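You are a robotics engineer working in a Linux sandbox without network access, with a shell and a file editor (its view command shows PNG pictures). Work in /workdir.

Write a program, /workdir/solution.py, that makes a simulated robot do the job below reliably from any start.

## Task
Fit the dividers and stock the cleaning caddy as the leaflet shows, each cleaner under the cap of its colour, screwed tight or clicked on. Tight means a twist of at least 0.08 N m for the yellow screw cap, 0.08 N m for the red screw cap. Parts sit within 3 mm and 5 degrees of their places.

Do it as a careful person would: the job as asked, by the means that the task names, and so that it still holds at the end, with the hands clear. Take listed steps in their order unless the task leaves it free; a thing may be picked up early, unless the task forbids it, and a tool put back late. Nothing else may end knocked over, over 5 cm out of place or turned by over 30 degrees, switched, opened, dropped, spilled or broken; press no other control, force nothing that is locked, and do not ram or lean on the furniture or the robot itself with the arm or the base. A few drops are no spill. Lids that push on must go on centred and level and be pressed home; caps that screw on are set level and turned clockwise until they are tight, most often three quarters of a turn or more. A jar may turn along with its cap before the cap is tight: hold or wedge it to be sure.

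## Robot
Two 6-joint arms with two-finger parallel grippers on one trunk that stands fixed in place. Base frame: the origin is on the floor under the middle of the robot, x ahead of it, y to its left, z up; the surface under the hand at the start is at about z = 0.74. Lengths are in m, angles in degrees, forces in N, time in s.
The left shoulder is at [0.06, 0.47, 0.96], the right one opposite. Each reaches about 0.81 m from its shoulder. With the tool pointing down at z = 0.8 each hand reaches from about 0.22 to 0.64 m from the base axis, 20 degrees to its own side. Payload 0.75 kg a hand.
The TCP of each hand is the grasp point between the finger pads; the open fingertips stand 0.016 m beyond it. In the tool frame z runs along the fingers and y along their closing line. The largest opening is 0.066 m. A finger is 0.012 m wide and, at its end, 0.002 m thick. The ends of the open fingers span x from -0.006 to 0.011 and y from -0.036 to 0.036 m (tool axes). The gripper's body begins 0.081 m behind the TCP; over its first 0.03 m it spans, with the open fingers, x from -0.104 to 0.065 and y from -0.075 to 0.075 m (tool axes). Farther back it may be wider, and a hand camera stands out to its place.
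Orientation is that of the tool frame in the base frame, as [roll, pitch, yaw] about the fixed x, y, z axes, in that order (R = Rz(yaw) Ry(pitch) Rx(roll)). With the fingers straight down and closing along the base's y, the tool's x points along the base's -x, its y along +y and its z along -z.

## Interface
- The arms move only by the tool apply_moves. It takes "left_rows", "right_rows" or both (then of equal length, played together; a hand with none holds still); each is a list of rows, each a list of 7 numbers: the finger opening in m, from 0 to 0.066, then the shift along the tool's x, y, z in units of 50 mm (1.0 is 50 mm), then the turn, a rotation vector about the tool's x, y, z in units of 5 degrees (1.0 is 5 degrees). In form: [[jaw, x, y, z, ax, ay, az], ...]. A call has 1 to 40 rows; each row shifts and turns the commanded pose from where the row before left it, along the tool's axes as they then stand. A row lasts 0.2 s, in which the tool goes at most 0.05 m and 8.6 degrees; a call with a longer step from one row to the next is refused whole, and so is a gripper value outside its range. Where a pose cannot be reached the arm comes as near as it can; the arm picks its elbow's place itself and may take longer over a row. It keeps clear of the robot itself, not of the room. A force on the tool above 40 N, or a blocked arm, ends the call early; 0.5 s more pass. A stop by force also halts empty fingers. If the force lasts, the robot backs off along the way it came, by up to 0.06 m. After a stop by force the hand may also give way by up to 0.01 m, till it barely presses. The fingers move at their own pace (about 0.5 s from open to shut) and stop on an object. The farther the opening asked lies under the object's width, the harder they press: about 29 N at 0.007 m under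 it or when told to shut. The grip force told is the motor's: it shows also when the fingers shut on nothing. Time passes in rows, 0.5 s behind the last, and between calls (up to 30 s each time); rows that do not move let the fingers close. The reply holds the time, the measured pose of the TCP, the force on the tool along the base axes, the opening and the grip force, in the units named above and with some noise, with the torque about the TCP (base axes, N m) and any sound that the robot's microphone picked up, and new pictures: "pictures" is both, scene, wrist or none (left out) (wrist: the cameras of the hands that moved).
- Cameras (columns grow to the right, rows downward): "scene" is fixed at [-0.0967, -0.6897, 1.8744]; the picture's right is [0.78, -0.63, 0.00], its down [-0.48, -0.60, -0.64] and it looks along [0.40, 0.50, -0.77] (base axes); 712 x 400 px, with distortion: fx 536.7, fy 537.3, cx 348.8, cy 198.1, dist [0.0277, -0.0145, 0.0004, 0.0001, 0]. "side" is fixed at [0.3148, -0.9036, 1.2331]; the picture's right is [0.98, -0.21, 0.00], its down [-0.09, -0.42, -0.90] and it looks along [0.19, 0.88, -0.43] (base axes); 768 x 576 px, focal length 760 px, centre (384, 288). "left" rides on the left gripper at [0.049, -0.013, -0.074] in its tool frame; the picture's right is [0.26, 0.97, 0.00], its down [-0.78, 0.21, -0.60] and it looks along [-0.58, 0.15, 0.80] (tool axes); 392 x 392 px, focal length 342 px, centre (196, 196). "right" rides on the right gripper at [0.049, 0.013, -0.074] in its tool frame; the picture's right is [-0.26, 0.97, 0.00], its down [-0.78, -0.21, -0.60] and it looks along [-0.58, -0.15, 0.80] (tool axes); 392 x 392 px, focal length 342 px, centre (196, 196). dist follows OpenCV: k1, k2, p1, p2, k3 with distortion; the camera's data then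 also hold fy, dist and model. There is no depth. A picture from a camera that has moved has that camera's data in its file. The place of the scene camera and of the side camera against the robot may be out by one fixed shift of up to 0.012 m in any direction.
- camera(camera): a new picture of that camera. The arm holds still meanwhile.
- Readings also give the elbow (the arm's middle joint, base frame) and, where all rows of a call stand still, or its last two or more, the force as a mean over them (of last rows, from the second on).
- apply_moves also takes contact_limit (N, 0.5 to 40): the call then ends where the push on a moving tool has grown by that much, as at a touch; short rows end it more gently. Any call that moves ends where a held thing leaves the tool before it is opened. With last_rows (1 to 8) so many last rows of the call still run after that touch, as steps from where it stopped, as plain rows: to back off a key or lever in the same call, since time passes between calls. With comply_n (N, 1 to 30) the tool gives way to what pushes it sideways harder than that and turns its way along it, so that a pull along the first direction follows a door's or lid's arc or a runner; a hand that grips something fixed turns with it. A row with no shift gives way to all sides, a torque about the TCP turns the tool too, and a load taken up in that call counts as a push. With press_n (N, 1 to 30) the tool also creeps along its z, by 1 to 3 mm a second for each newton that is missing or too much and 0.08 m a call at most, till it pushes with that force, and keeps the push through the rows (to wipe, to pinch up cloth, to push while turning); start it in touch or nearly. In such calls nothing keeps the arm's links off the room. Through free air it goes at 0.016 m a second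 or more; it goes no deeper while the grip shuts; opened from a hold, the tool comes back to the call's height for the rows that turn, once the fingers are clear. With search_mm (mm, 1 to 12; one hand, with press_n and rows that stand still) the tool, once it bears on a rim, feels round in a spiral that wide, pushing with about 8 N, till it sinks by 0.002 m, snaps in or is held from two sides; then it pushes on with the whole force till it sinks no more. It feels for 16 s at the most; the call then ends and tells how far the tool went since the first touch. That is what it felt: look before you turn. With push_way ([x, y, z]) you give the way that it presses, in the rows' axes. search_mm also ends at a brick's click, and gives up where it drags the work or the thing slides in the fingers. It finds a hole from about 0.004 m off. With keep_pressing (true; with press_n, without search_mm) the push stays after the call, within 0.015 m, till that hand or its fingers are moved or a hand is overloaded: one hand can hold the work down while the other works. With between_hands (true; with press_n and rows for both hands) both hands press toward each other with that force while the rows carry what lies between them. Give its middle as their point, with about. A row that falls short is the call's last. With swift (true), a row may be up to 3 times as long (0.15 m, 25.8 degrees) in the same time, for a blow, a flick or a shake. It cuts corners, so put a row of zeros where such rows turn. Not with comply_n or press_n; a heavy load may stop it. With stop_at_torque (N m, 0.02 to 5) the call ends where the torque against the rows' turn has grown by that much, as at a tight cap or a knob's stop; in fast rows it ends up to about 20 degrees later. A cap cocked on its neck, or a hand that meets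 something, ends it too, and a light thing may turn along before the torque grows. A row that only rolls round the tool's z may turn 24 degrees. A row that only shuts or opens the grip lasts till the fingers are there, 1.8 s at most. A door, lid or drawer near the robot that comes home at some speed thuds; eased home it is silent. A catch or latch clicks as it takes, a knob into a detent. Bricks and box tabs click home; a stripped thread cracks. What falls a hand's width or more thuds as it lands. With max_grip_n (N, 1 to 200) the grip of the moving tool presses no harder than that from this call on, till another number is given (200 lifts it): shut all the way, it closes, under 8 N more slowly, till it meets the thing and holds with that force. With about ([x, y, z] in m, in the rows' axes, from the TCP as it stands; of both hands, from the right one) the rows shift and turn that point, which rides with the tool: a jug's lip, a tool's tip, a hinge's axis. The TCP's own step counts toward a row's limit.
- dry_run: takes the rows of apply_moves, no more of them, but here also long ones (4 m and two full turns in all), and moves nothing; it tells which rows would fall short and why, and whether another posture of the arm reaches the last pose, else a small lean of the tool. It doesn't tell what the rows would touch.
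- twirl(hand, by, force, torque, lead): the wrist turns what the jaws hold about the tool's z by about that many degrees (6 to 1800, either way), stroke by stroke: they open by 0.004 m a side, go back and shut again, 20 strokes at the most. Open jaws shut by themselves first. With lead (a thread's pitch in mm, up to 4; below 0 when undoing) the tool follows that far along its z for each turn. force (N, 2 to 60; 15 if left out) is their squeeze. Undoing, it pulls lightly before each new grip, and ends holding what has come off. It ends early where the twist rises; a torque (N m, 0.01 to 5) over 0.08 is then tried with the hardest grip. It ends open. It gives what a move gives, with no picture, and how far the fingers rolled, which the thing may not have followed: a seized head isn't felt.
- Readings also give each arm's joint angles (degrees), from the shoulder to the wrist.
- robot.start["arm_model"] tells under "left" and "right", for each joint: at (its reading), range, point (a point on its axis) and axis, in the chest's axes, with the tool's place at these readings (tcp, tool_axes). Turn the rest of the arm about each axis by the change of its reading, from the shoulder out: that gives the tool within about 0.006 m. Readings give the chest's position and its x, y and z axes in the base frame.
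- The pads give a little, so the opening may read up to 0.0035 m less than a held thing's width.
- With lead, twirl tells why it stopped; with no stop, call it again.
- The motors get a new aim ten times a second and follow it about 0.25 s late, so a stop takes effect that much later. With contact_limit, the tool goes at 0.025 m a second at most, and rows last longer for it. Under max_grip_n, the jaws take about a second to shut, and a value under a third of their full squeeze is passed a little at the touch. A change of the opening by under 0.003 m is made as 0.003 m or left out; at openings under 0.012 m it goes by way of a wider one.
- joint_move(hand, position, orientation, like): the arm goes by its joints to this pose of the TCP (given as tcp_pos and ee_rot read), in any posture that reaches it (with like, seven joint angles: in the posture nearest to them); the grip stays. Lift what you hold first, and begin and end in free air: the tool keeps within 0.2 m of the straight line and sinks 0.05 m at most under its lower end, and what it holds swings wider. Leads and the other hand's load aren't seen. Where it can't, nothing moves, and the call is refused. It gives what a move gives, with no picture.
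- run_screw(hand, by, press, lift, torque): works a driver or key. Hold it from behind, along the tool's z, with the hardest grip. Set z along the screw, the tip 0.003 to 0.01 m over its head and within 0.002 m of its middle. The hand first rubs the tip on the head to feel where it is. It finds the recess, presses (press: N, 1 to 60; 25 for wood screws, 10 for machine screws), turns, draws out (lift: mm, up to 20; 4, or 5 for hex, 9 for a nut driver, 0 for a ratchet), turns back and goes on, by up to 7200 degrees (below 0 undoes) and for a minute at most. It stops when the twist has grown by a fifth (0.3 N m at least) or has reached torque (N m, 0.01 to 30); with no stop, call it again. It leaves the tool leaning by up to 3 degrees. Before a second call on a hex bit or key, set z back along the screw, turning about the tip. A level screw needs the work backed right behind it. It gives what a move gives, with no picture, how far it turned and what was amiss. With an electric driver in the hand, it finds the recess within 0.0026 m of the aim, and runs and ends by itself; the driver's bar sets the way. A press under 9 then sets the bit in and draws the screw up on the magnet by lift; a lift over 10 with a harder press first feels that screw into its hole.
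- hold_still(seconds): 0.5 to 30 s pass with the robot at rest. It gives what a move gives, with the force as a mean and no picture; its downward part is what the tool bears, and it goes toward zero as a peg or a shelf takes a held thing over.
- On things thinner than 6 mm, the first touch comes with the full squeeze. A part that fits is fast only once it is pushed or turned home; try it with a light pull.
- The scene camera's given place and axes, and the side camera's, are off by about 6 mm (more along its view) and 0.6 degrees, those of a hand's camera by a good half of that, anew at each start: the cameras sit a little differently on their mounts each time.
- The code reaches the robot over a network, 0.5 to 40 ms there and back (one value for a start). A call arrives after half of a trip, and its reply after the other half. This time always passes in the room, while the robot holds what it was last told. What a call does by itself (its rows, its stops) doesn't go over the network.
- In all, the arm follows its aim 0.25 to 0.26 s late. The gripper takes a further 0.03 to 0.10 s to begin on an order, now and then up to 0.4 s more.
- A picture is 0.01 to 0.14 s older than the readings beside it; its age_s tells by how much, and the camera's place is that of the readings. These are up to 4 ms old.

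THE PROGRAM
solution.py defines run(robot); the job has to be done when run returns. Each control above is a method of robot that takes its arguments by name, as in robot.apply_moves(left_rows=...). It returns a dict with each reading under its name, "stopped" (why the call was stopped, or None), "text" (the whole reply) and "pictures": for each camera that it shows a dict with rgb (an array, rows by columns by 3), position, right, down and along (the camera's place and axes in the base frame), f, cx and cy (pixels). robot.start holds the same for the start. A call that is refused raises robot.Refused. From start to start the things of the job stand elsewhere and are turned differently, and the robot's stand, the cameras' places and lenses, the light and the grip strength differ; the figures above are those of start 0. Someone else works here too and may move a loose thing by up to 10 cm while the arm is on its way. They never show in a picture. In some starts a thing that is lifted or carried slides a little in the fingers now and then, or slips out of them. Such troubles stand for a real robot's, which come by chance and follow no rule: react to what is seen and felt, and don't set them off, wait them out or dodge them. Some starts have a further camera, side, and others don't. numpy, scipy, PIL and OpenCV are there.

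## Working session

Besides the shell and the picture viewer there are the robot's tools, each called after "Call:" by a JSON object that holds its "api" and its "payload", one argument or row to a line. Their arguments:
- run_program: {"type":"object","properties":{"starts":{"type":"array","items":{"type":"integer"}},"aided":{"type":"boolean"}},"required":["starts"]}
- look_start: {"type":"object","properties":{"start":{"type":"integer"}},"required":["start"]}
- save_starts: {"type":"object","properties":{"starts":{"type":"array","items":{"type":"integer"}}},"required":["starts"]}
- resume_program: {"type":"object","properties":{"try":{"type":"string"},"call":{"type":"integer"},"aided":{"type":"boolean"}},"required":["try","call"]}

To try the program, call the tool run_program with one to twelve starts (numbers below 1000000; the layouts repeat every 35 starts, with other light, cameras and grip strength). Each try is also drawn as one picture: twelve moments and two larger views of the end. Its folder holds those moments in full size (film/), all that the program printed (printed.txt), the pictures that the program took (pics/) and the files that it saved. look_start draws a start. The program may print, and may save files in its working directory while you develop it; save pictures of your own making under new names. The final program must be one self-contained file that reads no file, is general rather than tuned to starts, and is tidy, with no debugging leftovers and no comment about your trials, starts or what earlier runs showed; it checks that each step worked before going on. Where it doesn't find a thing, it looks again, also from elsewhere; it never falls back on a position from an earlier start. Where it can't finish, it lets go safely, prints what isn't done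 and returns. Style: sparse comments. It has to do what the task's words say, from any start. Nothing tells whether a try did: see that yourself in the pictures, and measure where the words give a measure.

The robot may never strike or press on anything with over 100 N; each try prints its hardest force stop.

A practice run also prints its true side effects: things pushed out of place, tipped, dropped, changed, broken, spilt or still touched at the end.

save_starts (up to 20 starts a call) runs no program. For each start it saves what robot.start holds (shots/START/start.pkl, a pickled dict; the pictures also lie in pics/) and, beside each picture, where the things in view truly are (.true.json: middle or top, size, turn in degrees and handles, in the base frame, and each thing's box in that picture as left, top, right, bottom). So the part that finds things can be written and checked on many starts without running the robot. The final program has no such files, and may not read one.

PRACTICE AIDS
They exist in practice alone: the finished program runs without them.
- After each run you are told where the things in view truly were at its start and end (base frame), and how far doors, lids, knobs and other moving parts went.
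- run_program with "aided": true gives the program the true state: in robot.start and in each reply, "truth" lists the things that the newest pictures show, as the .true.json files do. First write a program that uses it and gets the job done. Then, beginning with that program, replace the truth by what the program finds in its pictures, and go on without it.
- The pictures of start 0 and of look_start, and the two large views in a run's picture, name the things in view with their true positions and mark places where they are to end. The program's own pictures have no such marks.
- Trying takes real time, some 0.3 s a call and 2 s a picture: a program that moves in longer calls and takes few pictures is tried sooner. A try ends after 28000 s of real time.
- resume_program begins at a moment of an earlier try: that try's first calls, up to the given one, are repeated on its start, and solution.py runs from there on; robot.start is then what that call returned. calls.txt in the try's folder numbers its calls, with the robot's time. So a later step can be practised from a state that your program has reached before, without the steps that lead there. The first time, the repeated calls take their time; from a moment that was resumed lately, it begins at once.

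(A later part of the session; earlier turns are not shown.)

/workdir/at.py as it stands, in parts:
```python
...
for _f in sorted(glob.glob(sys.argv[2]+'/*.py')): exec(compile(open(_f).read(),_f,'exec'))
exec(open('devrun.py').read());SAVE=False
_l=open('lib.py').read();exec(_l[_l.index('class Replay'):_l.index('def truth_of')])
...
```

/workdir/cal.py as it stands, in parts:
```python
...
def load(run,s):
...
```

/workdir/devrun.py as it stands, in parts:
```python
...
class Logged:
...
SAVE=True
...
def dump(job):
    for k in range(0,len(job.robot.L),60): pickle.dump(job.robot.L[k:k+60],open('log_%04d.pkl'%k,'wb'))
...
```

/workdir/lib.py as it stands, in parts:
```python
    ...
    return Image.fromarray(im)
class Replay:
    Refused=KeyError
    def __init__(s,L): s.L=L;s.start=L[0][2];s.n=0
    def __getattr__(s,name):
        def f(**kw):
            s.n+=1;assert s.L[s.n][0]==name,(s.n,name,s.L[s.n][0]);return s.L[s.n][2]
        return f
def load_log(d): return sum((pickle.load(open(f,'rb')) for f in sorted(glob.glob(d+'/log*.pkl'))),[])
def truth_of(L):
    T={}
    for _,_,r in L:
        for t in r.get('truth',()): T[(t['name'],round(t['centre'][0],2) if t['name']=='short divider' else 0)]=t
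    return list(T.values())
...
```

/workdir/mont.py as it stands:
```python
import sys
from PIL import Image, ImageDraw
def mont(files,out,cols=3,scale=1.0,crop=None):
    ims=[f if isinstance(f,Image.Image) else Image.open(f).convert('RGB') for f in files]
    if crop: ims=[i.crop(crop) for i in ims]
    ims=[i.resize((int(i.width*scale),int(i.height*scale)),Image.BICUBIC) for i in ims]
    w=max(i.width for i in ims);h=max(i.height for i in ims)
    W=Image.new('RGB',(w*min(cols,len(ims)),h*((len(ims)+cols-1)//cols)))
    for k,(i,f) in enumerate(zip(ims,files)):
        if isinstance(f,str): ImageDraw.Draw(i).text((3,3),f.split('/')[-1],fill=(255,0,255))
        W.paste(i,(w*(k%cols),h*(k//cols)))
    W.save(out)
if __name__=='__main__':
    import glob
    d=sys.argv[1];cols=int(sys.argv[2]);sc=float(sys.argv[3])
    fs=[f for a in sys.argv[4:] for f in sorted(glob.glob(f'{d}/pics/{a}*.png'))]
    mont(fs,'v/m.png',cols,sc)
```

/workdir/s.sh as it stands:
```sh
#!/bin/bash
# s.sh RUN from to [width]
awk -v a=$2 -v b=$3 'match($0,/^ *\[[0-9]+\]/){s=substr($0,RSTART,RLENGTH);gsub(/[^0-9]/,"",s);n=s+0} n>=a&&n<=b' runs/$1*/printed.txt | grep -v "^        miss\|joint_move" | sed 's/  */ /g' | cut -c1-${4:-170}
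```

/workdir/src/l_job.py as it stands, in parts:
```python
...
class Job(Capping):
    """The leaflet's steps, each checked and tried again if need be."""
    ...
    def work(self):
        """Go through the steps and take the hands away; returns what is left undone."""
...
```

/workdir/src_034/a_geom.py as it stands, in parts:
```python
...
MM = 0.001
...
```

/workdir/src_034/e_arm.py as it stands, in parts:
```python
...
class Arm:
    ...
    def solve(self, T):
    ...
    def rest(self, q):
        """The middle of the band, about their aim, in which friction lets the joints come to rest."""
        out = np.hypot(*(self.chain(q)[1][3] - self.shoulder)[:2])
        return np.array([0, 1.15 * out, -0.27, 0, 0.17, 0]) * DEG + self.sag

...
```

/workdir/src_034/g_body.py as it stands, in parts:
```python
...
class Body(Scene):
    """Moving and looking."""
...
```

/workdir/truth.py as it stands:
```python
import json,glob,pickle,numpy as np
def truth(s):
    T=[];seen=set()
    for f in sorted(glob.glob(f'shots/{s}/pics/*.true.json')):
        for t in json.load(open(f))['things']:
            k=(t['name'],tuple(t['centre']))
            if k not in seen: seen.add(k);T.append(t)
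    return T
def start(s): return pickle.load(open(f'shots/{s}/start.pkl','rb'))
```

```bash
cd /workdir && ./s.sh 034 378 402 200; echo ....; ./s.sh 034 655 838 150 | grep -v "left sees" | head -230
```

```text
 [378] left sees red_bottle:0.76 green_shak:1.00 purple_sha:0.93 blue_can:0.93 orange_can:0.84 caddy:0.43
 [379] right sees red_bottle:0.96 caddy:0.77 purple_sha:1.00 orange_can:0.73 blue_can:0.68
 END off red bottle [ -0.84 -2.01 0.12 0.18 -0.06 -0.63]
=== stock red bottle True call 379 t 584.8
trouble: no grip on the yellow cap is in reach
 TRUE yellow bottle [0.335, 0.102, 0.8] yaw=-90.0 tilt=0 foot_top_z=[0.744, 0.856]
 TRUE yellow screw cap [0.444, 0.216, 0.753] yaw=-81.0 tilt=0 foot_top_z=[0.744, 0.763]
[381] 588s 1 l [0.1701, 0.1167, 0.9099] w0.0658 g0.1 F[-1.0, 3.4, -0.4] 
[382] 589s 3 l [0.1683, 0.1164, 0.9443] w0.0658 g0.1 F[-0.3, -0.1, -2.3] 
[384] 590s 1 l [0.1678, 0.1172, 0.9442] w0.0658 g0.1 F[0.4, 0.2, -2.0] 
[385] 591s 1 r [0.2721, -0.0415, 0.8945] w0.066 g0.1 F[0.9, 0.3, -2.3] 
[386] 592s 3 r [0.2715, -0.0421, 0.9264] w0.066 g0.0 F[-0.1, 0.7, -2.0] 
[388] 594s 1 r [0.2705, -0.0421, 0.9258] w0.066 g0.1 F[-0.5, -1.1, -0.5] 
[389] 596s 7 l [0.2931, 0.327, 1.0016] w0.0658 g0.0 F[-2.5, 0.8, -2.4] 
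[390] 598s 9 r [0.2008, -0.0774, 1.0204] w0.066 g0.0 F[0.7, 0.8, -2.1] 
 [391] right sees orange_cap:0.87 red_cap:0.79 red_bottle:0.95 yellow_bot:0.85 caddy:0.68 orange_can:0.69 purple_sha:0.95 blue_can:0.87 green_shak:0.92 long_divid:0.79
[392] 600s 2 r [0.238, -0.0102, 1.0169] w0.066 g0.1 F[-2.6, -6.2, -3.0] 
 [393] right sees orange_cap:0.88 blue_cap:1.00 red_cap:0.81 red_bottle:0.87 yellow_bot:0.84 caddy:0.76 orange_can:0.92 purple_sha:0.96 blue_can:0.88 green_shak:0.97
[394] 605s 19 r [0.296, -0.3348, 0.9981] w0.066 g0.0 F[2.1, 1.5, 0.3] 
[395] 606s 4 l [0.3243, 0.2054, 1.0281] w0.0658 g0.0 F[-1.7, 1.5, -1.7] 
 refit purple cap 0.00 -> 0.87 [ 41.09 -23.65 -10.74 -0.12 -0.82 1.48]
 [396] left sees orange_cap:0.90 blue_cap:0.97 yellow_bot:0.80 caddy:0.76 green_shak:0.90 purple_cap:0.87
[397] 609s 6 l [0.3256, 0.1111, 1.0324] w0.0658 g0.1 F[-3.2, 3.6, -1.5] 
 [398] left sees purple_cap:0.86 orange_cap:0.90 blue_cap:1.00 green_cap:0.93 red_cap:1.00 yellow_bot:0.83 caddy:0.96 blue_can:0.99 green_shak:1.00 orange_can:0.86 short_divi:0.81 long_divid:0.87
[399] 612s 10 l [0.3828, 0.2857, 1.0311] w0.0658 g0.1 F[4.8, -2.8, 1.6] 
 [400] left sees orange_cap:0.86 red_cap:0.90 purple_cap:0.77 green_cap:0.94 blue_cap:0.94 yellow_bot:0.92 caddy:0.71 blue_can:1.00 orange_can:0.85
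[401] 614s 6 l [0.3937, 0.1712, 1.0313] w0.0658 g0.1 F[-3.9, 3.8, -1.7] 
 [402] left sees orange_cap:0.94 purple_cap:0.79 blue_cap:0.95 green_cap:0.84 red_cap:0.96 yellow_bot:0.99 caddy:0.90
grip yellow cap [ 0.00 0.00 13.30] cost 8 [179.99 -0.01 105.00]
....
[655] 1034s 12 l [0.519, 0.2769, 0.8004] w0.0645 g0.0 F[0.5, -1.3, 1.1] 
[657] 1035s 2 l [0.5183, 0.2735, 0.7877] w0.0535 g0.1 F[0.8, 0.7, 1.6] 
[658] 1036s 3 l [0.5184, 0.2735, 0.7644] w0.0535 g0.1 F[-0.3, 0.8, 1.5] 
[659] 1042s 1 l [0.5184, 0.2738, 0.7641] w0.0378 g33.5 F[0.1, 1.3, 4.1] 
[660] 1043s 2 l [0.5171, 0.2734, 0.7851] w0.0381 g32.9 F[0.6, -0.9, -5.1] 
[661] 1048s 6 r [0.2064, -0.1817, 0.8945] w0.066 g0.1 F[2.8, 2.5, -0.3] 
 post az -111 dip 22 dist 0.25
[662] 1055s 28 l [0.2622, -0.0339, 0.8946] w0.0352 g32.3 F[-0.1, 0.2, 0.7] 
 [664] right sees red_cap:1.00 orange_cap:0.81 purple_cap:0.93 red_bottle:0.91 caddy:0.74
 off [ 1.64 2.32 7.51 -5.73 -6.09 0.12]
[665] 1058s 6 l [0.2612, -0.0377, 0.8821] w0.0352 g32.5 F[-2.8, 6.9, -1.0] 
[666] 1059s 5 l [0.2633, -0.0355, 0.8818] w0.0352 g33.0 F[1.4, -2.4, 6.6] 
[667] 1061s 5 l [0.2608, -0.037, 0.8827] w0.0352 g33.3 F[-1.7, 4.7, -0.8] 
 [669] right sees red_cap:1.00 orange_cap:0.74 red_bottle:0.95 caddy:0.75
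 off [ -2.35 3.08 -4.95 -0.12 0.09 -0.34]
[670] 1063s 1 l [0.2623, -0.0385, 0.8823] w0.0352 g33.0 F[-3.0, 6.3, 0.4] 
[671] 1064s 5 l [0.2614, -0.0388, 0.8845] w0.0352 g32.8 F[5.0, -8.1, 0.5] 
[672] 1066s 5 l [0.2615, -0.0373, 0.8839] w0.0352 g33.1 F[4.4, -7.9, -0.3] 
 [674] right sees red_cap:1.00 orange_cap:0.74 red_bottle:0.90 caddy:0.75
 off [ -2.02 3.28 -3.69 0.48 0.38 0.02]
[675] 1068s 1 l [0.2623, -0.0374, 0.8841] w0.0352 g33.2 F[-3.2, 8.3, -1.5] 
[676] 1070s 5 l [0.2616, -0.0373, 0.8819] w0.0352 g33.0 F[-3.2, 6.4, 4.9] 
[677] 1071s 5 l [0.2615, -0.036, 0.8833] w0.0352 g33.1 F[-1.4, 3.4, -1.7] 
 [679] right sees red_cap:1.00 orange_cap:0.78 red_bottle:0.87 caddy:0.75
 off [ -1.82 4.64 -4.15 0.66 0.39 0.10]
[680] 1073s 1 l [0.2616, -0.0361, 0.8818] w0.0352 g33.5 F[-0.2, 1.2, 2.0] 
[681] 1074s 5 l [0.2622, -0.0372, 0.8818] w0.0352 g32.9 F[1.3, -2.2, 15.2] 
[682] 1076s 5 l [0.2623, -0.0377, 0.8817] w0.0352 g32.6 F[3.3, -7.2, 4.9] 
 [684] right sees red_cap:1.00 orange_cap:0.78 red_bottle:0.84 caddy:0.74
 off [ -1.36 3.41 -5.47 0.56 0.34 0.11]
[685] 1078s 1 l [0.2623, -0.038, 0.8818] w0.0352 g33.1 F[-3.3, 7.6, 5.4] 
[686] 1079s 5 l [0.262, -0.0378, 0.8818] w0.0352 g33.0 F[3.2, -6.3, 4.8] 
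[687] 1081s 5 l [0.2622, -0.0383, 0.8818] w0.0352 g32.4 F[1.7, -3.0, 12.6] 
trouble: the red cap does not come over its place
 TRUE red bottle [0.265, -0.038, 0.8] yaw=-92.0 tilt=0 foot_top_z=[0.744, 0.856]
 TRUE red screw cap [0.263, -0.034, 0.866] yaw=-50.0 tilt=0 foot_top_z=[0.856, 0.875]
[689] 1082s 5 l [0.2581, -0.0289, 0.9335] w0.0352 g32.9 F[0.2, -0.1, -1.4] 
[691] 1084s 1 r [0.2059, -0.182, 0.8944] w0.066 g0.1 F[1.4, 3.4, -0.9] 
[692] 1085s 3 r [0.2078, -0.1832, 0.9261] w0.066 g0.1 F[-0.1, 0.4, -2.4] 
[694] 1086s 1 r [0.208, -0.1827, 0.9262] w0.066 g0.0 F[-1.3, -1.3, 0.3] 
[695] 1092s 28 l [0.2915, 0.3268, 0.9983] w0.0352 g32.7 F[2.8, -3.1, 0.8] 
[696] 1094s 6 r [0.2041, -0.0717, 1.0106] w0.066 g0.2 F[-1.2, -4.6, -2.3] 
 [697] right sees orange_cap:0.95 purple_cap:1.00 blue_cap:1.00 green_cap:0.93 yellow_cap:1.00 red_bottle:0.86 caddy:0.61 orange_can:0.75 short_divi:0
[698] 1097s 6 r [0.1662, -0.1481, 1.0165] w0.066 g0.0 F[2.2, 3.3, 1.4] 
 [699] right sees orange_cap:1.00 purple_cap:1.00 blue_cap:0.97 green_cap:0.96 yellow_cap:1.00 red_bottle:0.93 caddy:0.69 orange_can:1.00
[700] 1103s 15 r [0.2077, -0.1788, 0.8936] w0.066 g0.0 F[2.2, 2.4, -1.0] 
 post az -111 dip 22 dist 0.25
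[701] 1107s 17 l [0.263, -0.0396, 0.8875] w0.0352 g33.5 F[-3.3, 9.1, -1.3] 
 [703] right sees red_cap:0.72 orange_cap:0.81 red_bottle:0.88 caddy:0.75
 off [ -0.54 1.63 0.19 0.60 0.56 -0.62]
[704] 1109s 1 l [0.2626, -0.0395, 0.8815] w0.0352 g33.4 F[4.4, -9.9, 0.9] 
[705] 1111s 5 l [0.2628, -0.0402, 0.8826] w0.0352 g32.6 F[2.3, -6.8, -0.6] 
[706] 1112s 5 l [0.2618, -0.0385, 0.8818] w0.0352 g32.7 F[2.6, -5.6, 6.7] 
 [708] right sees red_cap:0.95 orange_cap:0.93 red_bottle:0.78 caddy:0.75
 off [ -1.67 2.86 -5.48 0.61 0.34 0.21]
[709] 1114s 1 l [0.2628, -0.0406, 0.8843] w0.0352 g32.4 F[-3.3, 7.5, -0.2] 
 [711] right sees red_cap:1.00 orange_cap:0.89 red_bottle:0.85 caddy:0.73
 off [ -0.77 0.82 -2.79 0.39 0.30 0.24]
[712] 1116s 5 l [0.2623, -0.0419, 0.882] w0.0352 g32.6 F[2.3, -5.9, 7.0] 
 [714] right sees red_cap:1.00 orange_cap:0.88 red_bottle:0.87 caddy:0.71
 set on [ -0.67 1.77 6.28 -0.73 -0.66 0.26]
 TRUE red bottle [0.265, -0.039, 0.8] yaw=-92.0 tilt=0 foot_top_z=[0.744, 0.856]
 TRUE red screw cap [0.264, -0.038, 0.864] yaw=-51.0 tilt=2 foot_top_z=[0.854, 0.874]
[716] 1119s 3 l [0.2634, -0.0434, 0.9037] w0.0352 g33.1 F[-2.7, 6.4, -1.1] 
 [718] right sees red_cap:0.93 orange_cap:1.00 purple_cap:1.00 green_cap:1.00 red_bottle:0.81 caddy:0.73
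 off [ 0.13 -0.87 16.52 -0.70 -0.17 1.08]
[719] 1121s 3 l [0.2624, -0.042, 0.8813] w0.0352 g32.7 F[-4.2, 8.2, -0.2] 
[720] 1123s 5 l [0.2616, -0.0424, 0.8836] w0.0352 g33.2 F[3.2, -8.8, 0.3] 
[721] 1124s 5 l [0.2626, -0.0417, 0.8833] w0.0352 g33.5 F[4.0, -8.7, -0.8] 
 [723] right sees red_cap:1.00 orange_cap:0.81 red_bottle:0.87 caddy:0.73
 off [ -0.49 1.32 -4.20 0.80 0.02 0.12]
[724] 1126s 4 l [0.2624, -0.0419, 0.8744] w0.035 g32.7 F[2.9, -6.5, 2.9] 
 [726] right sees red_cap:0.93 orange_cap:1.00 blue_cap:1.00 red_bottle:0.90 caddy:0.73
 set on [ 0.22 0.44 -0.40 -0.44 0.44 0.55]
 TRUE red bottle [0.264, -0.038, 0.8] yaw=-92.0 tilt=0 foot_top_z=[0.744, 0.856]
 TRUE red screw cap [0.264, -0.038, 0.858] yaw=-51.0 tilt=0 foot_top_z=[0.848, 0.867]
[728] 1134s twirl {'hand': 'left', 'by': 100.0, 'force': 15, 'torque': 0.15, 'lead': 3} l [0.2651, -0.0389, 0.8729] w0.0543 g0.1 F[0.0, 0.6, 0.0] ['fi
[730] 1140s 21 l [0.2617, -0.041, 0.8706] w0.0493 g0.0 F[-2.8, 6.7, -0.1] 
[731] 1148s twirl {'hand': 'left', 'by': 100.0, 'force': 15, 'torque': 0.15, 'lead': 3} l [0.2648, -0.0397, 0.8725] w0.0546 g0.1 F[2.2, -5.0, 0.8] ['f
[733] 1153s 20 l [0.2607, -0.0414, 0.8713] w0.0495 g0.1 F[-2.2, 6.4, 0.1] 
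[734] 1161s twirl {'hand': 'left', 'by': 100.0, 'force': 15, 'torque': 0.15, 'lead': 3} l [0.2631, -0.0402, 0.8684] w0.0563 g0.0 F[-2.1, 5.4, -0.8] ['
[736] 1166s 20 l [0.2619, -0.0408, 0.8704] w0.0493 g0.1 F[-2.5, 7.3, -0.5] 
[737] 1174s twirl {'hand': 'left', 'by': 100.0, 'force': 15, 'torque': 0.15, 'lead': 3} l [0.2665, -0.0399, 0.8724] w0.0554 g0.1 F[0.9, -1.4, 0.4] ['f
[739] 1179s 20 l [0.2614, -0.041, 0.87] w0.0495 g0.0 F[-2.8, 7.6, -1.0] 
[740] 1187s twirl {'hand': 'left', 'by': 100.0, 'force': 15, 'torque': 0.15, 'lead': 3} l [0.265, -0.0407, 0.8732] w0.0554 g0.1 F[-1.2, 4.1, 0.1] ['fi
[742] 1192s 20 l [0.2625, -0.0414, 0.8706] w0.0495 g0.1 F[-0.1, -1.2, 0.6] 
[743] 1201s twirl {'hand': 'left', 'by': 100.0, 'force': 15, 'torque': 0.15, 'lead': 3} l [0.2628, -0.0417, 0.8708] w0.0552 g0.0 F[-1.8, 3.0, 0.5] ['f
[745] 1206s 20 l [0.2627, -0.0417, 0.8703] w0.0493 g0.0 F[-2.6, 7.8, 0.4] 
[746] 1214s twirl {'hand': 'left', 'by': 100.0, 'force': 15, 'torque': 0.15, 'lead': 3} l [0.2669, -0.042, 0.8725] w0.0546 g0.0 F[2.1, -4.7, 1.6] ['fi
[748] 1220s 20 l [0.2628, -0.0417, 0.8709] w0.0495 g0.0 F[-0.4, -2.1, 1.6] 
[749] 1236s twirl {'hand': 'left', 'by': 100.0, 'force': 15, 'torque': 0.15, 'lead': 3} l [0.2661, -0.0382, 0.8735] w0.0532 g0.1 F[1.2, -3.1, 0.2] the
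[751] 1240s 14 l [0.2622, -0.0419, 0.8712] w0.0493 g0.1 F[-2.9, 8.6, -0.3] 
[752] 1257s twirl {'hand': 'left', 'by': 100.0, 'force': 15, 'torque': 0.15, 'lead': 3} l [0.2564, -0.0441, 0.8701] w0.0 g19.9 F[-2.4, 3.5, -0.3] the 
[754] 1258s 3 l [0.2616, -0.0372, 0.8677] w0.0484 g0.1 F[0.6, 0.2, -1.4] 
[755] 1261s twirl {'hand': 'left', 'by': 100.0, 'force': 15, 'torque': 0.15, 'lead': 3} l [0.2591, -0.0405, 0.8713] w0.0147 g1.9 F[0.6, -2.9, 0.9] the
[757] 1263s 1 l [0.2624, -0.0411, 0.8698] w0.0486 g0.1 F[-2.7, 7.6, -0.5] 
[758] 1267s twirl {'hand': 'left', 'by': 100.0, 'force': 15, 'torque': 0.15, 'lead': 3} l [0.2596, -0.0443, 0.8705] w0.0 g25.4 F[0.0, -2.6, 1.2] the j
[760] 1269s 1 l [0.2624, -0.0381, 0.8674] w0.0491 g0.0 F[2.9, -7.0, -1.0] 
[761] 1272s twirl {'hand': 'left', 'by': 100.0, 'force': 15, 'torque': 0.15, 'lead': 3} l [0.2584, -0.0414, 0.8722] w0.0077 g0.1 F[1.6, -2.7, 0.9] the
[763] 1273s 1 l [0.2623, -0.0409, 0.8709] w0.0491 g0.0 F[-3.4, 7.9, 0.1] 
[764] 1276s twirl {'hand': 'left', 'by': 100.0, 'force': 15, 'torque': 0.15, 'lead': 3} l [0.2601, -0.0435, 0.871] w0.0099 g1.5 F[-0.3, -1.3, 1.0] the
[766] 1278s 1 l [0.2617, -0.0381, 0.8669] w0.0491 g0.0 F[2.1, -6.1, -1.3] 
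[767] 1280s twirl {'hand': 'left', 'by': 100.0, 'force': 15, 'torque': 0.15, 'lead': 3} l [0.2583, -0.0398, 0.8705] w0.0169 g2.1 F[-1.2, 1.1, 0.9] the
[769] 1282s 1 l [0.2624, -0.04, 0.8694] w0.0491 g0.2 F[0.1, -0.5, -0.2] 
[770] 1298s twirl {'hand': 'left', 'by': 100.0, 'force': 15, 'torque': 0.15, 'lead': 3} l [0.2554, -0.0444, 0.8677] w0.0 g25.7 F[-0.3, 0.0, 0.2] the g
[772] 1299s 2 l [0.2623, -0.0407, 0.8699] w0.0488 g0.0 F[-1.9, 2.7, -1.9] 
[773] 1304s twirl {'hand': 'left', 'by': 100.0, 'force': 15, 'torque': 0.15, 'lead': 3} l [0.2596, -0.0436, 0.8727] w0.0 g3.4 F[2.2, -8.7, 2.8] the ja
[775] 1306s 3 l [0.2584, -0.0435, 0.9109] w0.0 g3.3 F[-3.8, 7.4, -0.8] 
[776] 1307s 1 l [0.2584, -0.0439, 0.911] w0.066 g0.0 F[0.8, -2.2, 0.8] 
 [777] right sees red_cap:0.89 orange_cap:1.00 purple_cap:1.00 blue_cap:1.00 green_cap:1.00 caddy:0.75 red_bottle:0.38
 sits [ 0.09 0.24 -0.06 -0.45 -0.50 0.00]
 TRUE red bottle [0.273, -0.029, 0.8] yaw=-91.0 tilt=0 foot_top_z=[0.744, 0.856]
 TRUE red screw cap [0.273, -0.029, 0.852] yaw=-48.0 tilt=0 foot_top_z=[0.842, 0.861]
trouble: the red cap is not tight yet
 TRUE red bottle [0.273, -0.029, 0.8] yaw=-91.0 tilt=0 foot_top_z=[0.744, 0.856]
 TRUE red screw cap [0.273, -0.029, 0.852] yaw=-48.0 tilt=0 foot_top_z=[0.842, 0.861]
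[781] 1309s 1 l [0.2584, -0.0439, 0.911] w0.066 g0.0 F[0.6, -1.1, 0.8] 
[782] 1310s 3 l [0.2539, -0.0326, 0.9382] w0.066 g0.0 F[3.2, -8.1, 1.2] 
[784] 1311s 1 l [0.2537, -0.0323, 0.9355] w0.066 g0.2 F[2.7, -3.5, 0.7] 
[785] 1312s 1 r [0.2075, -0.1788, 0.8942] w0.066 g0.1 F[0.2, -0.2, -0.4] 
[786] 1313s 3 r [0.2082, -0.1761, 0.9255] w0.066 g0.0 F[-0.3, -0.1, -2.9] 
[788] 1315s 1 r [0.2082, -0.1753, 0.9267] w0.066 g0.2 F[-1.1, -0.1, 0.4] 
[789] 1320s 26 l [0.2884, 0.3274, 1.0003] w0.066 g0.1 F[2.7, -1.8, -0.3] 
[790] 1322s 6 r [0.2036, -0.0754, 1.0145] w0.066 g0.1 F[-1.9, -4.7, -1.4] 
 [791] right sees red_cap:1.00 orange_cap:1.00 purple_cap:0.97 blue_cap:1.00 green_cap:0.97 yellow_cap:1.00 red_bottle:0.61 blue_can:1.00 caddy:0.52
[792] 1326s 12 r [0.2932, -0.3363, 1.0035] w0.066 g0.2 F[3.1, 1.5, 0.9] 
[793] 1328s 7 l [0.1769, 0.0833, 1.0267] w0.066 g0.1 F[-0.7, 3.8, -1.4] 
[795] 1333s 14 l [0.2744, -0.026, 0.8944] w0.051 g0.1 F[-3.1, 4.5, -0.7] 
[796] 1334s 4 l [0.2735, -0.0262, 0.8637] w0.051 g0.1 F[0.0, -0.6, 0.2] 
[797] 1354s twirl {'hand': 'left', 'by': 100.0, 'force': 15, 'torque': 0.15, 'lead': 3} l [0.2742, -0.0245, 0.8596] w0.066 g0.1 F[0.8, -2.3, 1.4] the 
[799] 1356s 1 l [0.2724, -0.0248, 0.8588] w0.0491 g0.1 F[3.5, -7.1, -0.8] 
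[800] 1369s twirl {'hand': 'left', 'by': 100.0, 'force': 15, 'torque': 0.15, 'lead': 3} l [0.2738, -0.0237, 0.8566] w0.0535 g0.1 F[-3.0, 3.5, -0.2] th
[802] 1371s 3 l [0.2733, -0.026, 0.8599] w0.0495 g0.0 F[-1.5, 3.0, -0.2] 
[803] 1384s twirl {'hand': 'left', 'by': 100.0, 'force': 15, 'torque': 0.15, 'lead': 3} l [0.2773, -0.0278, 0.8601] w0.0541 g0.2 F[1.1, -2.1, -0.5] th
[805] 1386s 3 l [0.2776, -0.0285, 0.9] w0.0541 g0.0 F[0.1, -0.2, -2.6] 
[806] 1387s 1 l [0.2774, -0.0283, 0.9022] w0.066 g0.0 F[0.3, 0.4, -1.9] 
 [807] right sees 
trouble: the red cap is not seen where it should be
 TRUE red bottle [0.265, -0.033, 0.8] yaw=-104.0 tilt=0 foot_top_z=[0.744, 0.856]
 TRUE red screw cap [0.265, -0.033, 0.852] yaw=-63.0 tilt=0 foot_top_z=[0.842, 0.861]
[810] 1389s 1 l [0.2774, -0.0283, 0.9022] w0.066 g0.1 F[0.5, -0.2, -1.4] 
[811] 1390s 3 l [0.2772, -0.0283, 0.9313] w0.066 g0.1 F[0.0, -0.3, -3.0] 
[813] 1392s 1 l [0.2772, -0.0288, 0.9313] w0.066 g0.0 F[1.5, -5.6, 0.4] 
[814] 1392s 1 r [0.293, -0.3365, 1.0033] w0.066 g0.0 F[2.7, 2.1, 1.7] 
[815] 1393s 3 r [0.2939, -0.3355, 1.0366] w0.066 g0.0 F[0.5, 0.0, -1.9] 
[817] 1395s 1 r [0.294, -0.3354, 1.0368] w0.066 g0.1 F[-0.6, -0.3, 1.0] 
[818] 1400s 21 l [0.2912, 0.3295, 1.0014] w0.066 g0.1 F[2.5, -1.8, -1.1] 
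[819] 1402s 7 r [0.2044, -0.0758, 1.0143] w0.066 g0.1 F[-1.4, -3.0, -2.4] 
 [820] right sees red_cap:0.94 orange_cap:0.95 purple_cap:1.00 blue_cap:1.00 green_cap:1.00 yellow_cap:1.00 blue_can:1.00 red_bottle:0.57 caddy:0.55 s
[821] 1405s 11 r [0.2985, -0.3358, 0.9998] w0.066 g0.1 F[1.9, 0.8, 1.3] 
[822] 1407s 8 l [0.1668, 0.0786, 1.0304] w0.066 g0.0 F[-0.9, 4.1, -1.1] 
[824] 1412s 16 l [0.2641, -0.0313, 0.8926] w0.051 g0.0 F[-1.9, 5.6, -0.6] 
[825] 1414s 4 l [0.2641, -0.0313, 0.8615] w0.051 g0.1 F[-0.2, 0.8, 0.9] 
[826] 1427s twirl {'hand': 'left', 'by': 100.0, 'force': 15, 'torque': 0.15, 'lead': 3} l [0.2651, -0.031, 0.8568] w0.0535 g0.0 F[-0.7, 1.1, -0.2] the
[828] 1429s 3 l [0.2662, -0.0337, 0.8634] w0.0484 g0.0 F[0.3, 1.7, -1.6] 
[829] 1448s twirl {'hand': 'left', 'by': 100.0, 'force': 15, 'torque': 0.15, 'lead': 3} l [0.2654, -0.0342, 0.858] w0.0656 g0.1 F[-2.0, 3.4, -0.3] the
[831] 1450s 2 l [0.2637, -0.0299, 0.8562] w0.0484 g0.1 F[3.4, -3.3, -1.4] 
[832] 1462s twirl {'hand': 'left', 'by': 100.0, 'force': 15, 'torque': 0.15, 'lead': 3} l [0.2628, -0.0305, 0.8566] w0.0528 g0.0 F[0.2, 0.4, 0.8] the 
[834] 1464s 3 l [0.2635, -0.0316, 0.8949] w0.0528 g0.1 F[0.6, -0.7, -1.6] 
[835] 1465s 1 l [0.2632, -0.0315, 0.8965] w0.066 g0.0 F[-0.7, 0.2, -2.6] 
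 [836] right sees 
 sits [ 0.16 0.04 0.57 0.49 -0.51 -0.00]
 TRUE red bottle [0.264, -0.032, 0.8] yaw=-103.0 tilt=0 foot_top_z=[0.744, 0.856]
 TRUE red screw cap [0.264, -0.032, 0.852] yaw=-62.0 tilt=0 foot_top_z=[0.842, 0.861]
=== screw_on red cap True call 838 t 1465.3
 END off red bottle [ 0.67 1.13 0.39 -0.07 -0.04 -10.83]
grip red bottle [ 0.00 0.00 111.60] cost 4 [179.97 -0.17 135.00]
```

```bash
cd /workdir && grep -E "^\[(746|749|752|755|758|770|797|800|829)\]" runs/034*/printed.txt | cut -c1-700; cat runs/0{2[6-9],3}*/printed.txt | grep twirl | sed -E 's/.*F\[[^]]*\] //; s/[0-9.]+/N/g' | cut -c1-200 | sort | uniq -c
```

```text
[746] 1214s twirl {'hand': 'left', 'by': 100.0, 'force': 15, 'torque': 0.15, 'lead': 3} l [0.2669, -0.042, 0.8725] w0.0546 g0.0 F[2.1, -4.7, 1.6]  ['fingers rolled: 100.0', 'strokes: 2']
[749] 1236s twirl {'hand': 'left', 'by': 100.0, 'force': 15, 'torque': 0.15, 'lead': 3} l [0.2661, -0.0382, 0.8735] w0.0532 g0.1 F[1.2, -3.1, 0.2] the twist at the wrist rose to the torque asked for ['fingers rolled: 42.0', 'strokes: 2']
[752] 1257s twirl {'hand': 'left', 'by': 100.0, 'force': 15, 'torque': 0.15, 'lead': 3} l [0.2564, -0.0441, 0.8701] w0.0 g19.9 F[-2.4, 3.5, -0.3] the grip shut on nothing ['fingers rolled: 8.0', 'strokes: 1']
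[755] 1261s twirl {'hand': 'left', 'by': 100.0, 'force': 15, 'torque': 0.15, 'lead': 3} l [0.2591, -0.0405, 0.8713] w0.0147 g1.9 F[0.6, -2.9, 0.9] the grip shut on nothing ['fingers rolled: 0.0', 'strokes: 0']
[758] 1267s twirl {'hand': 'left', 'by': 100.0, 'force': 15, 'torque': 0.15, 'lead': 3} l [0.2596, -0.0443, 0.8705] w0.0 g25.4 F[0.0, -2.6, 1.2] the jaws are shut, and hold nothing ['fingers rolled: 0.0', 'strokes: 0']
[770] 1298s twirl {'hand': 'left', 'by': 100.0, 'force': 15, 'torque': 0.15, 'lead': 3} l [0.2554, -0.0444, 0.8677] w0.0 g25.7 F[-0.3, 0.0, 0.2] the grip shut on nothing ['fingers rolled: 9.0', 'strokes: 1']
[797] 1354s twirl {'hand': 'left', 'by': 100.0, 'force': 15, 'torque': 0.15, 'lead': 3} l [0.2742, -0.0245, 0.8596] w0.066 g0.1 F[0.8, -2.3, 1.4] the twist at the wrist rose to the torque asked for ['fingers rolled: 25.0', 'strokes: 2']
[800] 1369s twirl {'hand': 'left', 'by': 100.0, 'force': 15, 'torque': 0.15, 'lead': 3} l [0.2738, -0.0237, 0.8566] w0.0535 g0.1 F[-3.0, 3.5, -0.2] the twist at the wrist rose to the torque asked for ['fingers rolled: 7.0', 'strokes: 2']
[829] 1448s twirl {'hand': 'left', 'by': 100.0, 'force': 15, 'torque': 0.15, 'lead': 3} l [0.2654, -0.0342, 0.858] w0.0656 g0.1 F[-2.0, 3.4, -0.3] the twist at the wrist rose to the torque asked for ['fingers rolled: 7.0', 'strokes: 2']
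      1  ['fingers rolled: -N', 'strokes: N']
    118  ['fingers rolled: N', 'strokes: N']
      6 the grip shut on nothing ['fingers rolled: N', 'strokes: N']
      2 the jaws are shut, and hold nothing ['fingers rolled: N', 'strokes: N']
     55 the twist at the wrist rose to the torque asked for ['fingers rolled: N', 'strokes: N']
```

```bash
cd /workdir && cat t27.py; python3 t27.py 034 "red screw" 650 666; python3 t27.py 034 "short" 165 178
```

```text
# python3 t27.py RUN name a b : true pose of a thing per call
from lib import *
L=load_log(glob.glob('runs/'+sys.argv[1]+'*')[0])
for n in range(int(sys.argv[3]),int(sys.argv[4])+1):
    T=[t for t in L[n][2].get('truth',()) if any(x==t['name'] for x in sys.argv[2].split(','))]
    if T: print(n,L[n][0],*[(t['centre'],t['yaw'],t['tilt']) for t in T])
```

```bash
cd /workdir && python3 t27.py 034 "red screw cap" 654 666; python3 t27.py 034 "short divider,red screw cap,purple shaker lid" 165 180;python3 t27.py 034 "cleaning caddy" 726 840 | awk '{k=$3$4$5$6; if(k!=p) print; p=k}'; cat ov.py | head -30
```

```text
654 camera ([0.519, 0.273, 0.753], -88.0, 0)
655 apply_moves ([0.519, 0.273, 0.753], -88.0, 0)
656 camera ([0.519, 0.273, 0.753], -88.0, 0)
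657 apply_moves ([0.519, 0.273, 0.753], -88.0, 0)
658 apply_moves ([0.519, 0.273, 0.753], -88.0, 0)
659 apply_moves ([0.52, 0.271, 0.754], -90.0, 0)
660 apply_moves ([0.519, 0.271, 0.775], -90.0, 1)
661 apply_moves ([0.52, 0.271, 0.775], -94.0, 1)
662 apply_moves ([0.265, -0.032, 0.878], -51.0, 11)
663 camera ([0.265, -0.032, 0.878], -51.0, 11)
664 camera ([0.265, -0.032, 0.877], -51.0, 11)
665 apply_moves ([0.263, -0.034, 0.865], -51.0, 3)
666 apply_moves ([0.265, -0.032, 0.865], -51.0, 2)
165 camera ([0.294, 0.006, 0.772], -180.0, 0) ([0.619, 0.175, 0.772], -85.0, 4) ([0.486, 0.086, 0.751], -85.0, 0) ([0.55, 0.248, 0.753], -86.0, 0)
166 apply_moves ([0.294, 0.006, 0.772], -180.0, 0) ([0.619, 0.175, 0.772], -85.0, 4) ([0.486, 0.086, 0.751], -85.0, 0) ([0.55, 0.248, 0.753], -86.0, 0)
167 camera ([0.294, 0.006, 0.772], -180.0, 0) ([0.619, 0.175, 0.772], -85.0, 4) ([0.486, 0.086, 0.751], -85.0, 0) ([0.55, 0.248, 0.753], -86.0, 0)
168 apply_moves ([0.294, 0.006, 0.772], -180.0, 0) ([0.619, 0.175, 0.772], -85.0, 4) ([0.486, 0.086, 0.751], -85.0, 0) ([0.55, 0.248, 0.753], -86.0, 0)
169 apply_moves ([0.294, 0.006, 0.772], -180.0, 0) ([0.619, 0.175, 0.772], -85.0, 4) ([0.486, 0.086, 0.751], -85.0, 0) ([0.55, 0.248, 0.753], -86.0, 0)
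170 apply_moves ([0.294, 0.006, 0.772], -180.0, 0) ([0.619, 0.175, 0.772], -85.0, 4) ([0.486, 0.086, 0.751], -85.0, 0) ([0.55, 0.248, 0.753], -86.0, 0)
171 apply_moves ([0.294, 0.006, 0.772], -180.0, 0) ([0.617, 0.175, 0.772], -85.0, 1) ([0.486, 0.086, 0.751], -85.0, 0) ([0.55, 0.248, 0.753], -86.0, 0)
172 apply_moves ([0.294, 0.006, 0.772], -180.0, 0) ([0.614, 0.176, 0.772], -85.0, 4) ([0.484, 0.086, 0.751], -85.0, 0) ([0.548, 0.248, 0.753], -86.0, 0)
173 apply_moves ([0.294, 0.006, 0.772], -180.0, 0) ([0.606, 0.18, 0.786], -85.0, 5) ([0.476, 0.09, 0.766], -85.0, 2) ([0.54, 0.253, 0.77], -86.0, 2)
174 apply_moves ([0.294, 0.006, 0.772], -180.0, 0) ([0.607, 0.179, 0.788], -85.0, 5) ([0.477, 0.09, 0.767], -85.0, 2) ([0.541, 0.252, 0.772], -86.0, 2)
175 apply_moves ([0.294, 0.006, 0.772], -180.0, 0) ([0.588, 0.186, 0.773], -84.0, 5) ([0.459, 0.094, 0.751], -84.0, 0) ([0.522, 0.256, 0.753], -85.0, 0)
176 camera ([0.294, 0.006, 0.772], -180.0, 0) ([0.588, 0.186, 0.773], -84.0, 5) ([0.459, 0.094, 0.751], -84.0, 0) ([0.522, 0.256, 0.753], -85.0, 0)
177 apply_moves ([0.294, 0.006, 0.772], -180.0, 0) ([0.589, 0.186, 0.842], -85.0, 8) ([0.451, 0.173, 0.796], -84.0, 22) ([0.521, 0.274, 0.76], -86.0, 22)
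178 joint_move ([0.294, 0.006, 0.772], -180.0, 0) ([0.589, 0.186, 0.841], -85.0, 9) ([0.451, 0.179, 0.792], -84.0, 21) ([0.521, 0.274, 0.76], -86.0, 21)
179 apply_moves ([0.294, 0.006, 0.772], -180.0, 0) ([0.589, 0.186, 0.841], -84.0, 9) ([0.451, 0.178, 0.792], -84.0, 21) ([0.521, 0.275, 0.76], -86.0, 21)
180 apply_moves ([0.294, 0.006, 0.772], -180.0, 0) ([0.589, 0.186, 0.841], -84.0, 9) ([0.451, 0.178, 0.792], -84.0, 21) ([0.52, 0.275, 0.76], -86.0, 21)
726 camera ([0.301, 0.033, 0.771], -91.0, 0)
749 twirl ([0.301, 0.032, 0.771], -91.0, 0)
758 twirl ([0.301, 0.033, 0.771], -91.0, 0)
769 apply_moves ([0.302, 0.033, 0.771], -91.0, 0)
800 twirl ([0.301, 0.033, 0.771], -91.0, 0)
803 twirl ([0.301, 0.034, 0.771], -91.0, 0)
826 twirl ([0.3, 0.034, 0.771], -92.0, 0)
832 twirl ([0.299, 0.035, 0.771], -92.0, 0)
import sys,glob
from mont import mont
d=glob.glob('runs/'+sys.argv[1]+'*')[0];cols=int(sys.argv[2]);sc=float(sys.argv[3])
fs=[]
for a in sys.argv[4:]:
    if '-' in a:
        lo,hi=map(int,a.split('-'));fs+=[f for f in sorted(glob.glob(d+'/ov/*.jpg')) if lo<=int(f.split('/')[-1][:3])<=hi]
    else: fs+=glob.glob(f'{d}/ov/{int(a):03d}*.jpg')
mont(fs,'v/m.png',cols,sc)
```

```bash
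cd /workdir && cat > t40.py <<'EOF'
from lib import *
for d in sorted(glob.glob('runs/0[23]*')):
    fs=sorted(glob.glob(d+'/log*.pkl'))
    if not fs or d<'runs/029': continue
    L=[]
    for f in fs:
        L+=[(a,b,{k:v for k,v in r.items() if k!='pictures'}) for a,b,r in pickle.load(open(f,'rb'))]
        if len(L)>260: break
    for n,(name,kw,r) in enumerate(L[:-4]):
        if 'max_grip_n' in kw and 'left_rows' in kw and r['left_grip_width']<0.006:
            def divi(r):
                D=[t for t in r.get('truth',()) if 'divider' in t['name']]
                return min(D,key=lambda t:abs(t['centre'][0]-r['left_tcp_pos'][0]))['tilt'] if D else None
            def caps(r): return max([t['tilt'] for t in r.get('truth',()) if t['name'].split()[-1] in('cap','lid')],default=None)
            r1=L[n+1][2];rows=np.array(L[n+1][1].get('left_rows',[[0]*7]))
            print(d[5:],n,'x %.3f'%r['left_tcp_pos'][0],'rot',r['left_ee_rot'],'rise %.0f'%((r1['left_tcp_pos'][2]-r['left_tcp_pos'][2])/MM),'dx %.0f'%((r1['left_tcp_pos'][0]-r['left_tcp_pos'][0])/MM),'F',r1['left_contact_force'],'div tilt',[divi(L[n+k][2]) for k in(-2,-1,0,1)],'tray',[caps(L[n+k][2]) for k in (0,1,2,3)])
EOF
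python3 t40.py
```

```text
029_start43 40 x 0.660 rot [168.4, 23.1, 87.5] rise 43 dx -0 F [1.6, -0.4, -3.0] div tilt [0, 4, 4, 11] tray [0, 0, 0, 0]
029_start43 70 x 0.622 rot [174.5, 23.2, 88.9] rise 40 dx -1 F [2.7, -1.0, -3.2] div tilt [0, 0, 4, 5] tray [0, 0, 0, 0]
029_start43 100 x 0.585 rot [179.5, -3.9, -89.7] rise 40 dx 0 F [2.9, -0.8, -2.2] div tilt [0, 1, 1, 1] tray [0, 0, 0, 0]
030_start46 74 x 0.643 rot [177.6, 16.3, 95.3] rise 41 dx 0 F [0.8, -0.5, -2.7] div tilt [0, 4, 3, 2] tray [0, 0, 0, 0]
030_start46 104 x 0.612 rot [179.7, 17.7, 95.8] rise 39 dx 0 F [0.9, -0.2, -2.6] div tilt [0, 0, 0, 0] tray [0, 0, 0, 0]
030_start46 144 x 0.616 rot [-175.5, 27.3, 95.4] rise 39 dx 1 F [1.5, 0.6, -1.9] div tilt [4, 4, 4, 4] tray [0, 0, 0, 0]
030_start50 72 x 0.621 rot [169.7, 16.2, 90.1] rise 43 dx -0 F [1.1, -0.8, -1.8] div tilt [0, 4, 4, 11] tray [0, 0, 0, 0]
030_start50 105 x 0.576 rot [179.7, 17.0, 91.3] rise 39 dx 1 F [1.4, -0.5, -3.1] div tilt [4, 4, 2, 2] tray [0, 0, 0, 0]
031_start47 37 x 0.660 rot [169.0, 20.7, 86.4] rise 39 dx 0 F [1.9, -0.8, -3.2] div tilt [0, 4, 4, 10] tray [0, 0, 0, 0]
031_start47 77 x 0.620 rot [175.3, 20.8, 88.3] rise 40 dx -0 F [1.3, -0.2, -3.0] div tilt [0, 4, 5, 5] tray [0, 0, 0, 0]
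031_start47 127 x 0.582 rot [178.4, -1.0, -89.7] rise 39 dx 0 F [1.3, -0.1, -2.5] div tilt [0, 0, 0, 0] tray [0, 0, 0, 0]
031_start55 68 x 0.642 rot [164.4, 19.3, 88.2] rise 33 dx -4 F [1.8, -0.8, -5.2] div tilt [0, 4, 4, 11] tray [0, 7, 7, 0]
031_start55 97 x 0.609 rot [171.3, 19.8, 90.0] rise 37 dx -1 F [0.0, -0.4, -2.9] div tilt [4, 4, 4, 8] tray [0, 0, 0, 0]
031_start55 127 x 0.575 rot [-177.5, 9.5, 93.7] rise 36 dx -1 F [0.7, -0.4, -3.2] div tilt [4, 0, 4, 3] tray [0, 0, 0, 0]
032_start48 53 x 0.655 rot [167.7, 19.0, 81.8] rise 39 dx -1 F [1.2, -0.3, -3.0] div tilt [0, 4, 4, 10] tray [0, 0, 0, 0]
032_start48 84 x 0.613 rot [177.4, 18.4, 85.0] rise 38 dx -1 F [1.7, -0.7, -2.7] div tilt [0, 4, 2, 2] tray [0, 0, 0, 0]
032_start48 165 x 0.574 rot [178.8, 0.4, -93.5] rise 41 dx 0 F [1.8, -0.1, -2.6] div tilt [0, 0, 0, 0] tray [0, 0, 0, 0]
034_start60 58 x 0.667 rot [167.1, 29.8, 85.5] rise 35 dx -1 F [1.1, -0.5, -3.8] div tilt [0, 4, 4, 8] tray [0, 0, 0, 0]
034_start60 107 x 0.632 rot [175.1, 21.2, 89.6] rise 39 dx -0 F [1.5, -0.1, -2.6] div tilt [0, 0, 3, 2] tray [0, 0, 0, 0]
034_start60 172 x 0.614 rot [-176.8, 22.5, 90.5] rise 14 dx -7 F [5.9, -2.3, -9.0] div tilt [4, 1, 4, 5] tray [0, 2, 2, 0]
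```

```bash
cd /workdir && cat > t41.py <<'EOF'
# python3 t41.py RUN SRCDIR : dumps every move's joint data -> v/moves_RUN.pkl
import glob,sys,pickle,io,contextlib
for _f in sorted(glob.glob(sys.argv[2]+'/*.py')): exec(compile(open(_f).read(),_f,'exec'))
exec(open('devrun.py').read());SAVE=False
_l=open('lib.py').read();exec(_l[_l.index('class Replay'):_l.index('def truth_of')])
d=glob.glob('runs/'+sys.argv[1]+'*')[0];L=load_log(d);M=[]
_f0=Body.follow
def follow(s,paths,free=True):
    b={a:(a.q.copy(),a.sag.copy()) for a in paths};who=[sys._getframe(k).f_code.co_name for k in (1,2,3)]
    _f0(s,paths,free)
    for a,p in paths.items(): M.append(dict(n=R.n,arm=a.name,free=free,before=b[a][0],sag=b[a][1],path=np.array(p),q=a.q.copy(),aimed=a.solve(a.aim),way=a.way.copy(),held=a.held and a.held.kind,who=who,rest=a.rest(a.q)-a.sag))
Body.follow=follow
R=Replay(L);job=Job(Logged(R))
try:
    with contextlib.redirect_stdout(io.StringIO()): job.work()
finally: print(len(M),R.n,len(L));pickle.dump(M,open(f'v/moves_{sys.argv[1]}.pkl','wb'))
EOF
(python3 t41.py 034_start60 src_034; python3 t41.py 031_start47 src_031;python3 t41.py 031_start55 src_031; python3 t41.py 030_start46 src_030; python3 t41.py 029_start43 src_029) > v/t41.txt 2>&1 &
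sleep 570; cat v/t41.txt
```

```text
417 891 895
358 761 765
293 622 626
347 724 728
```

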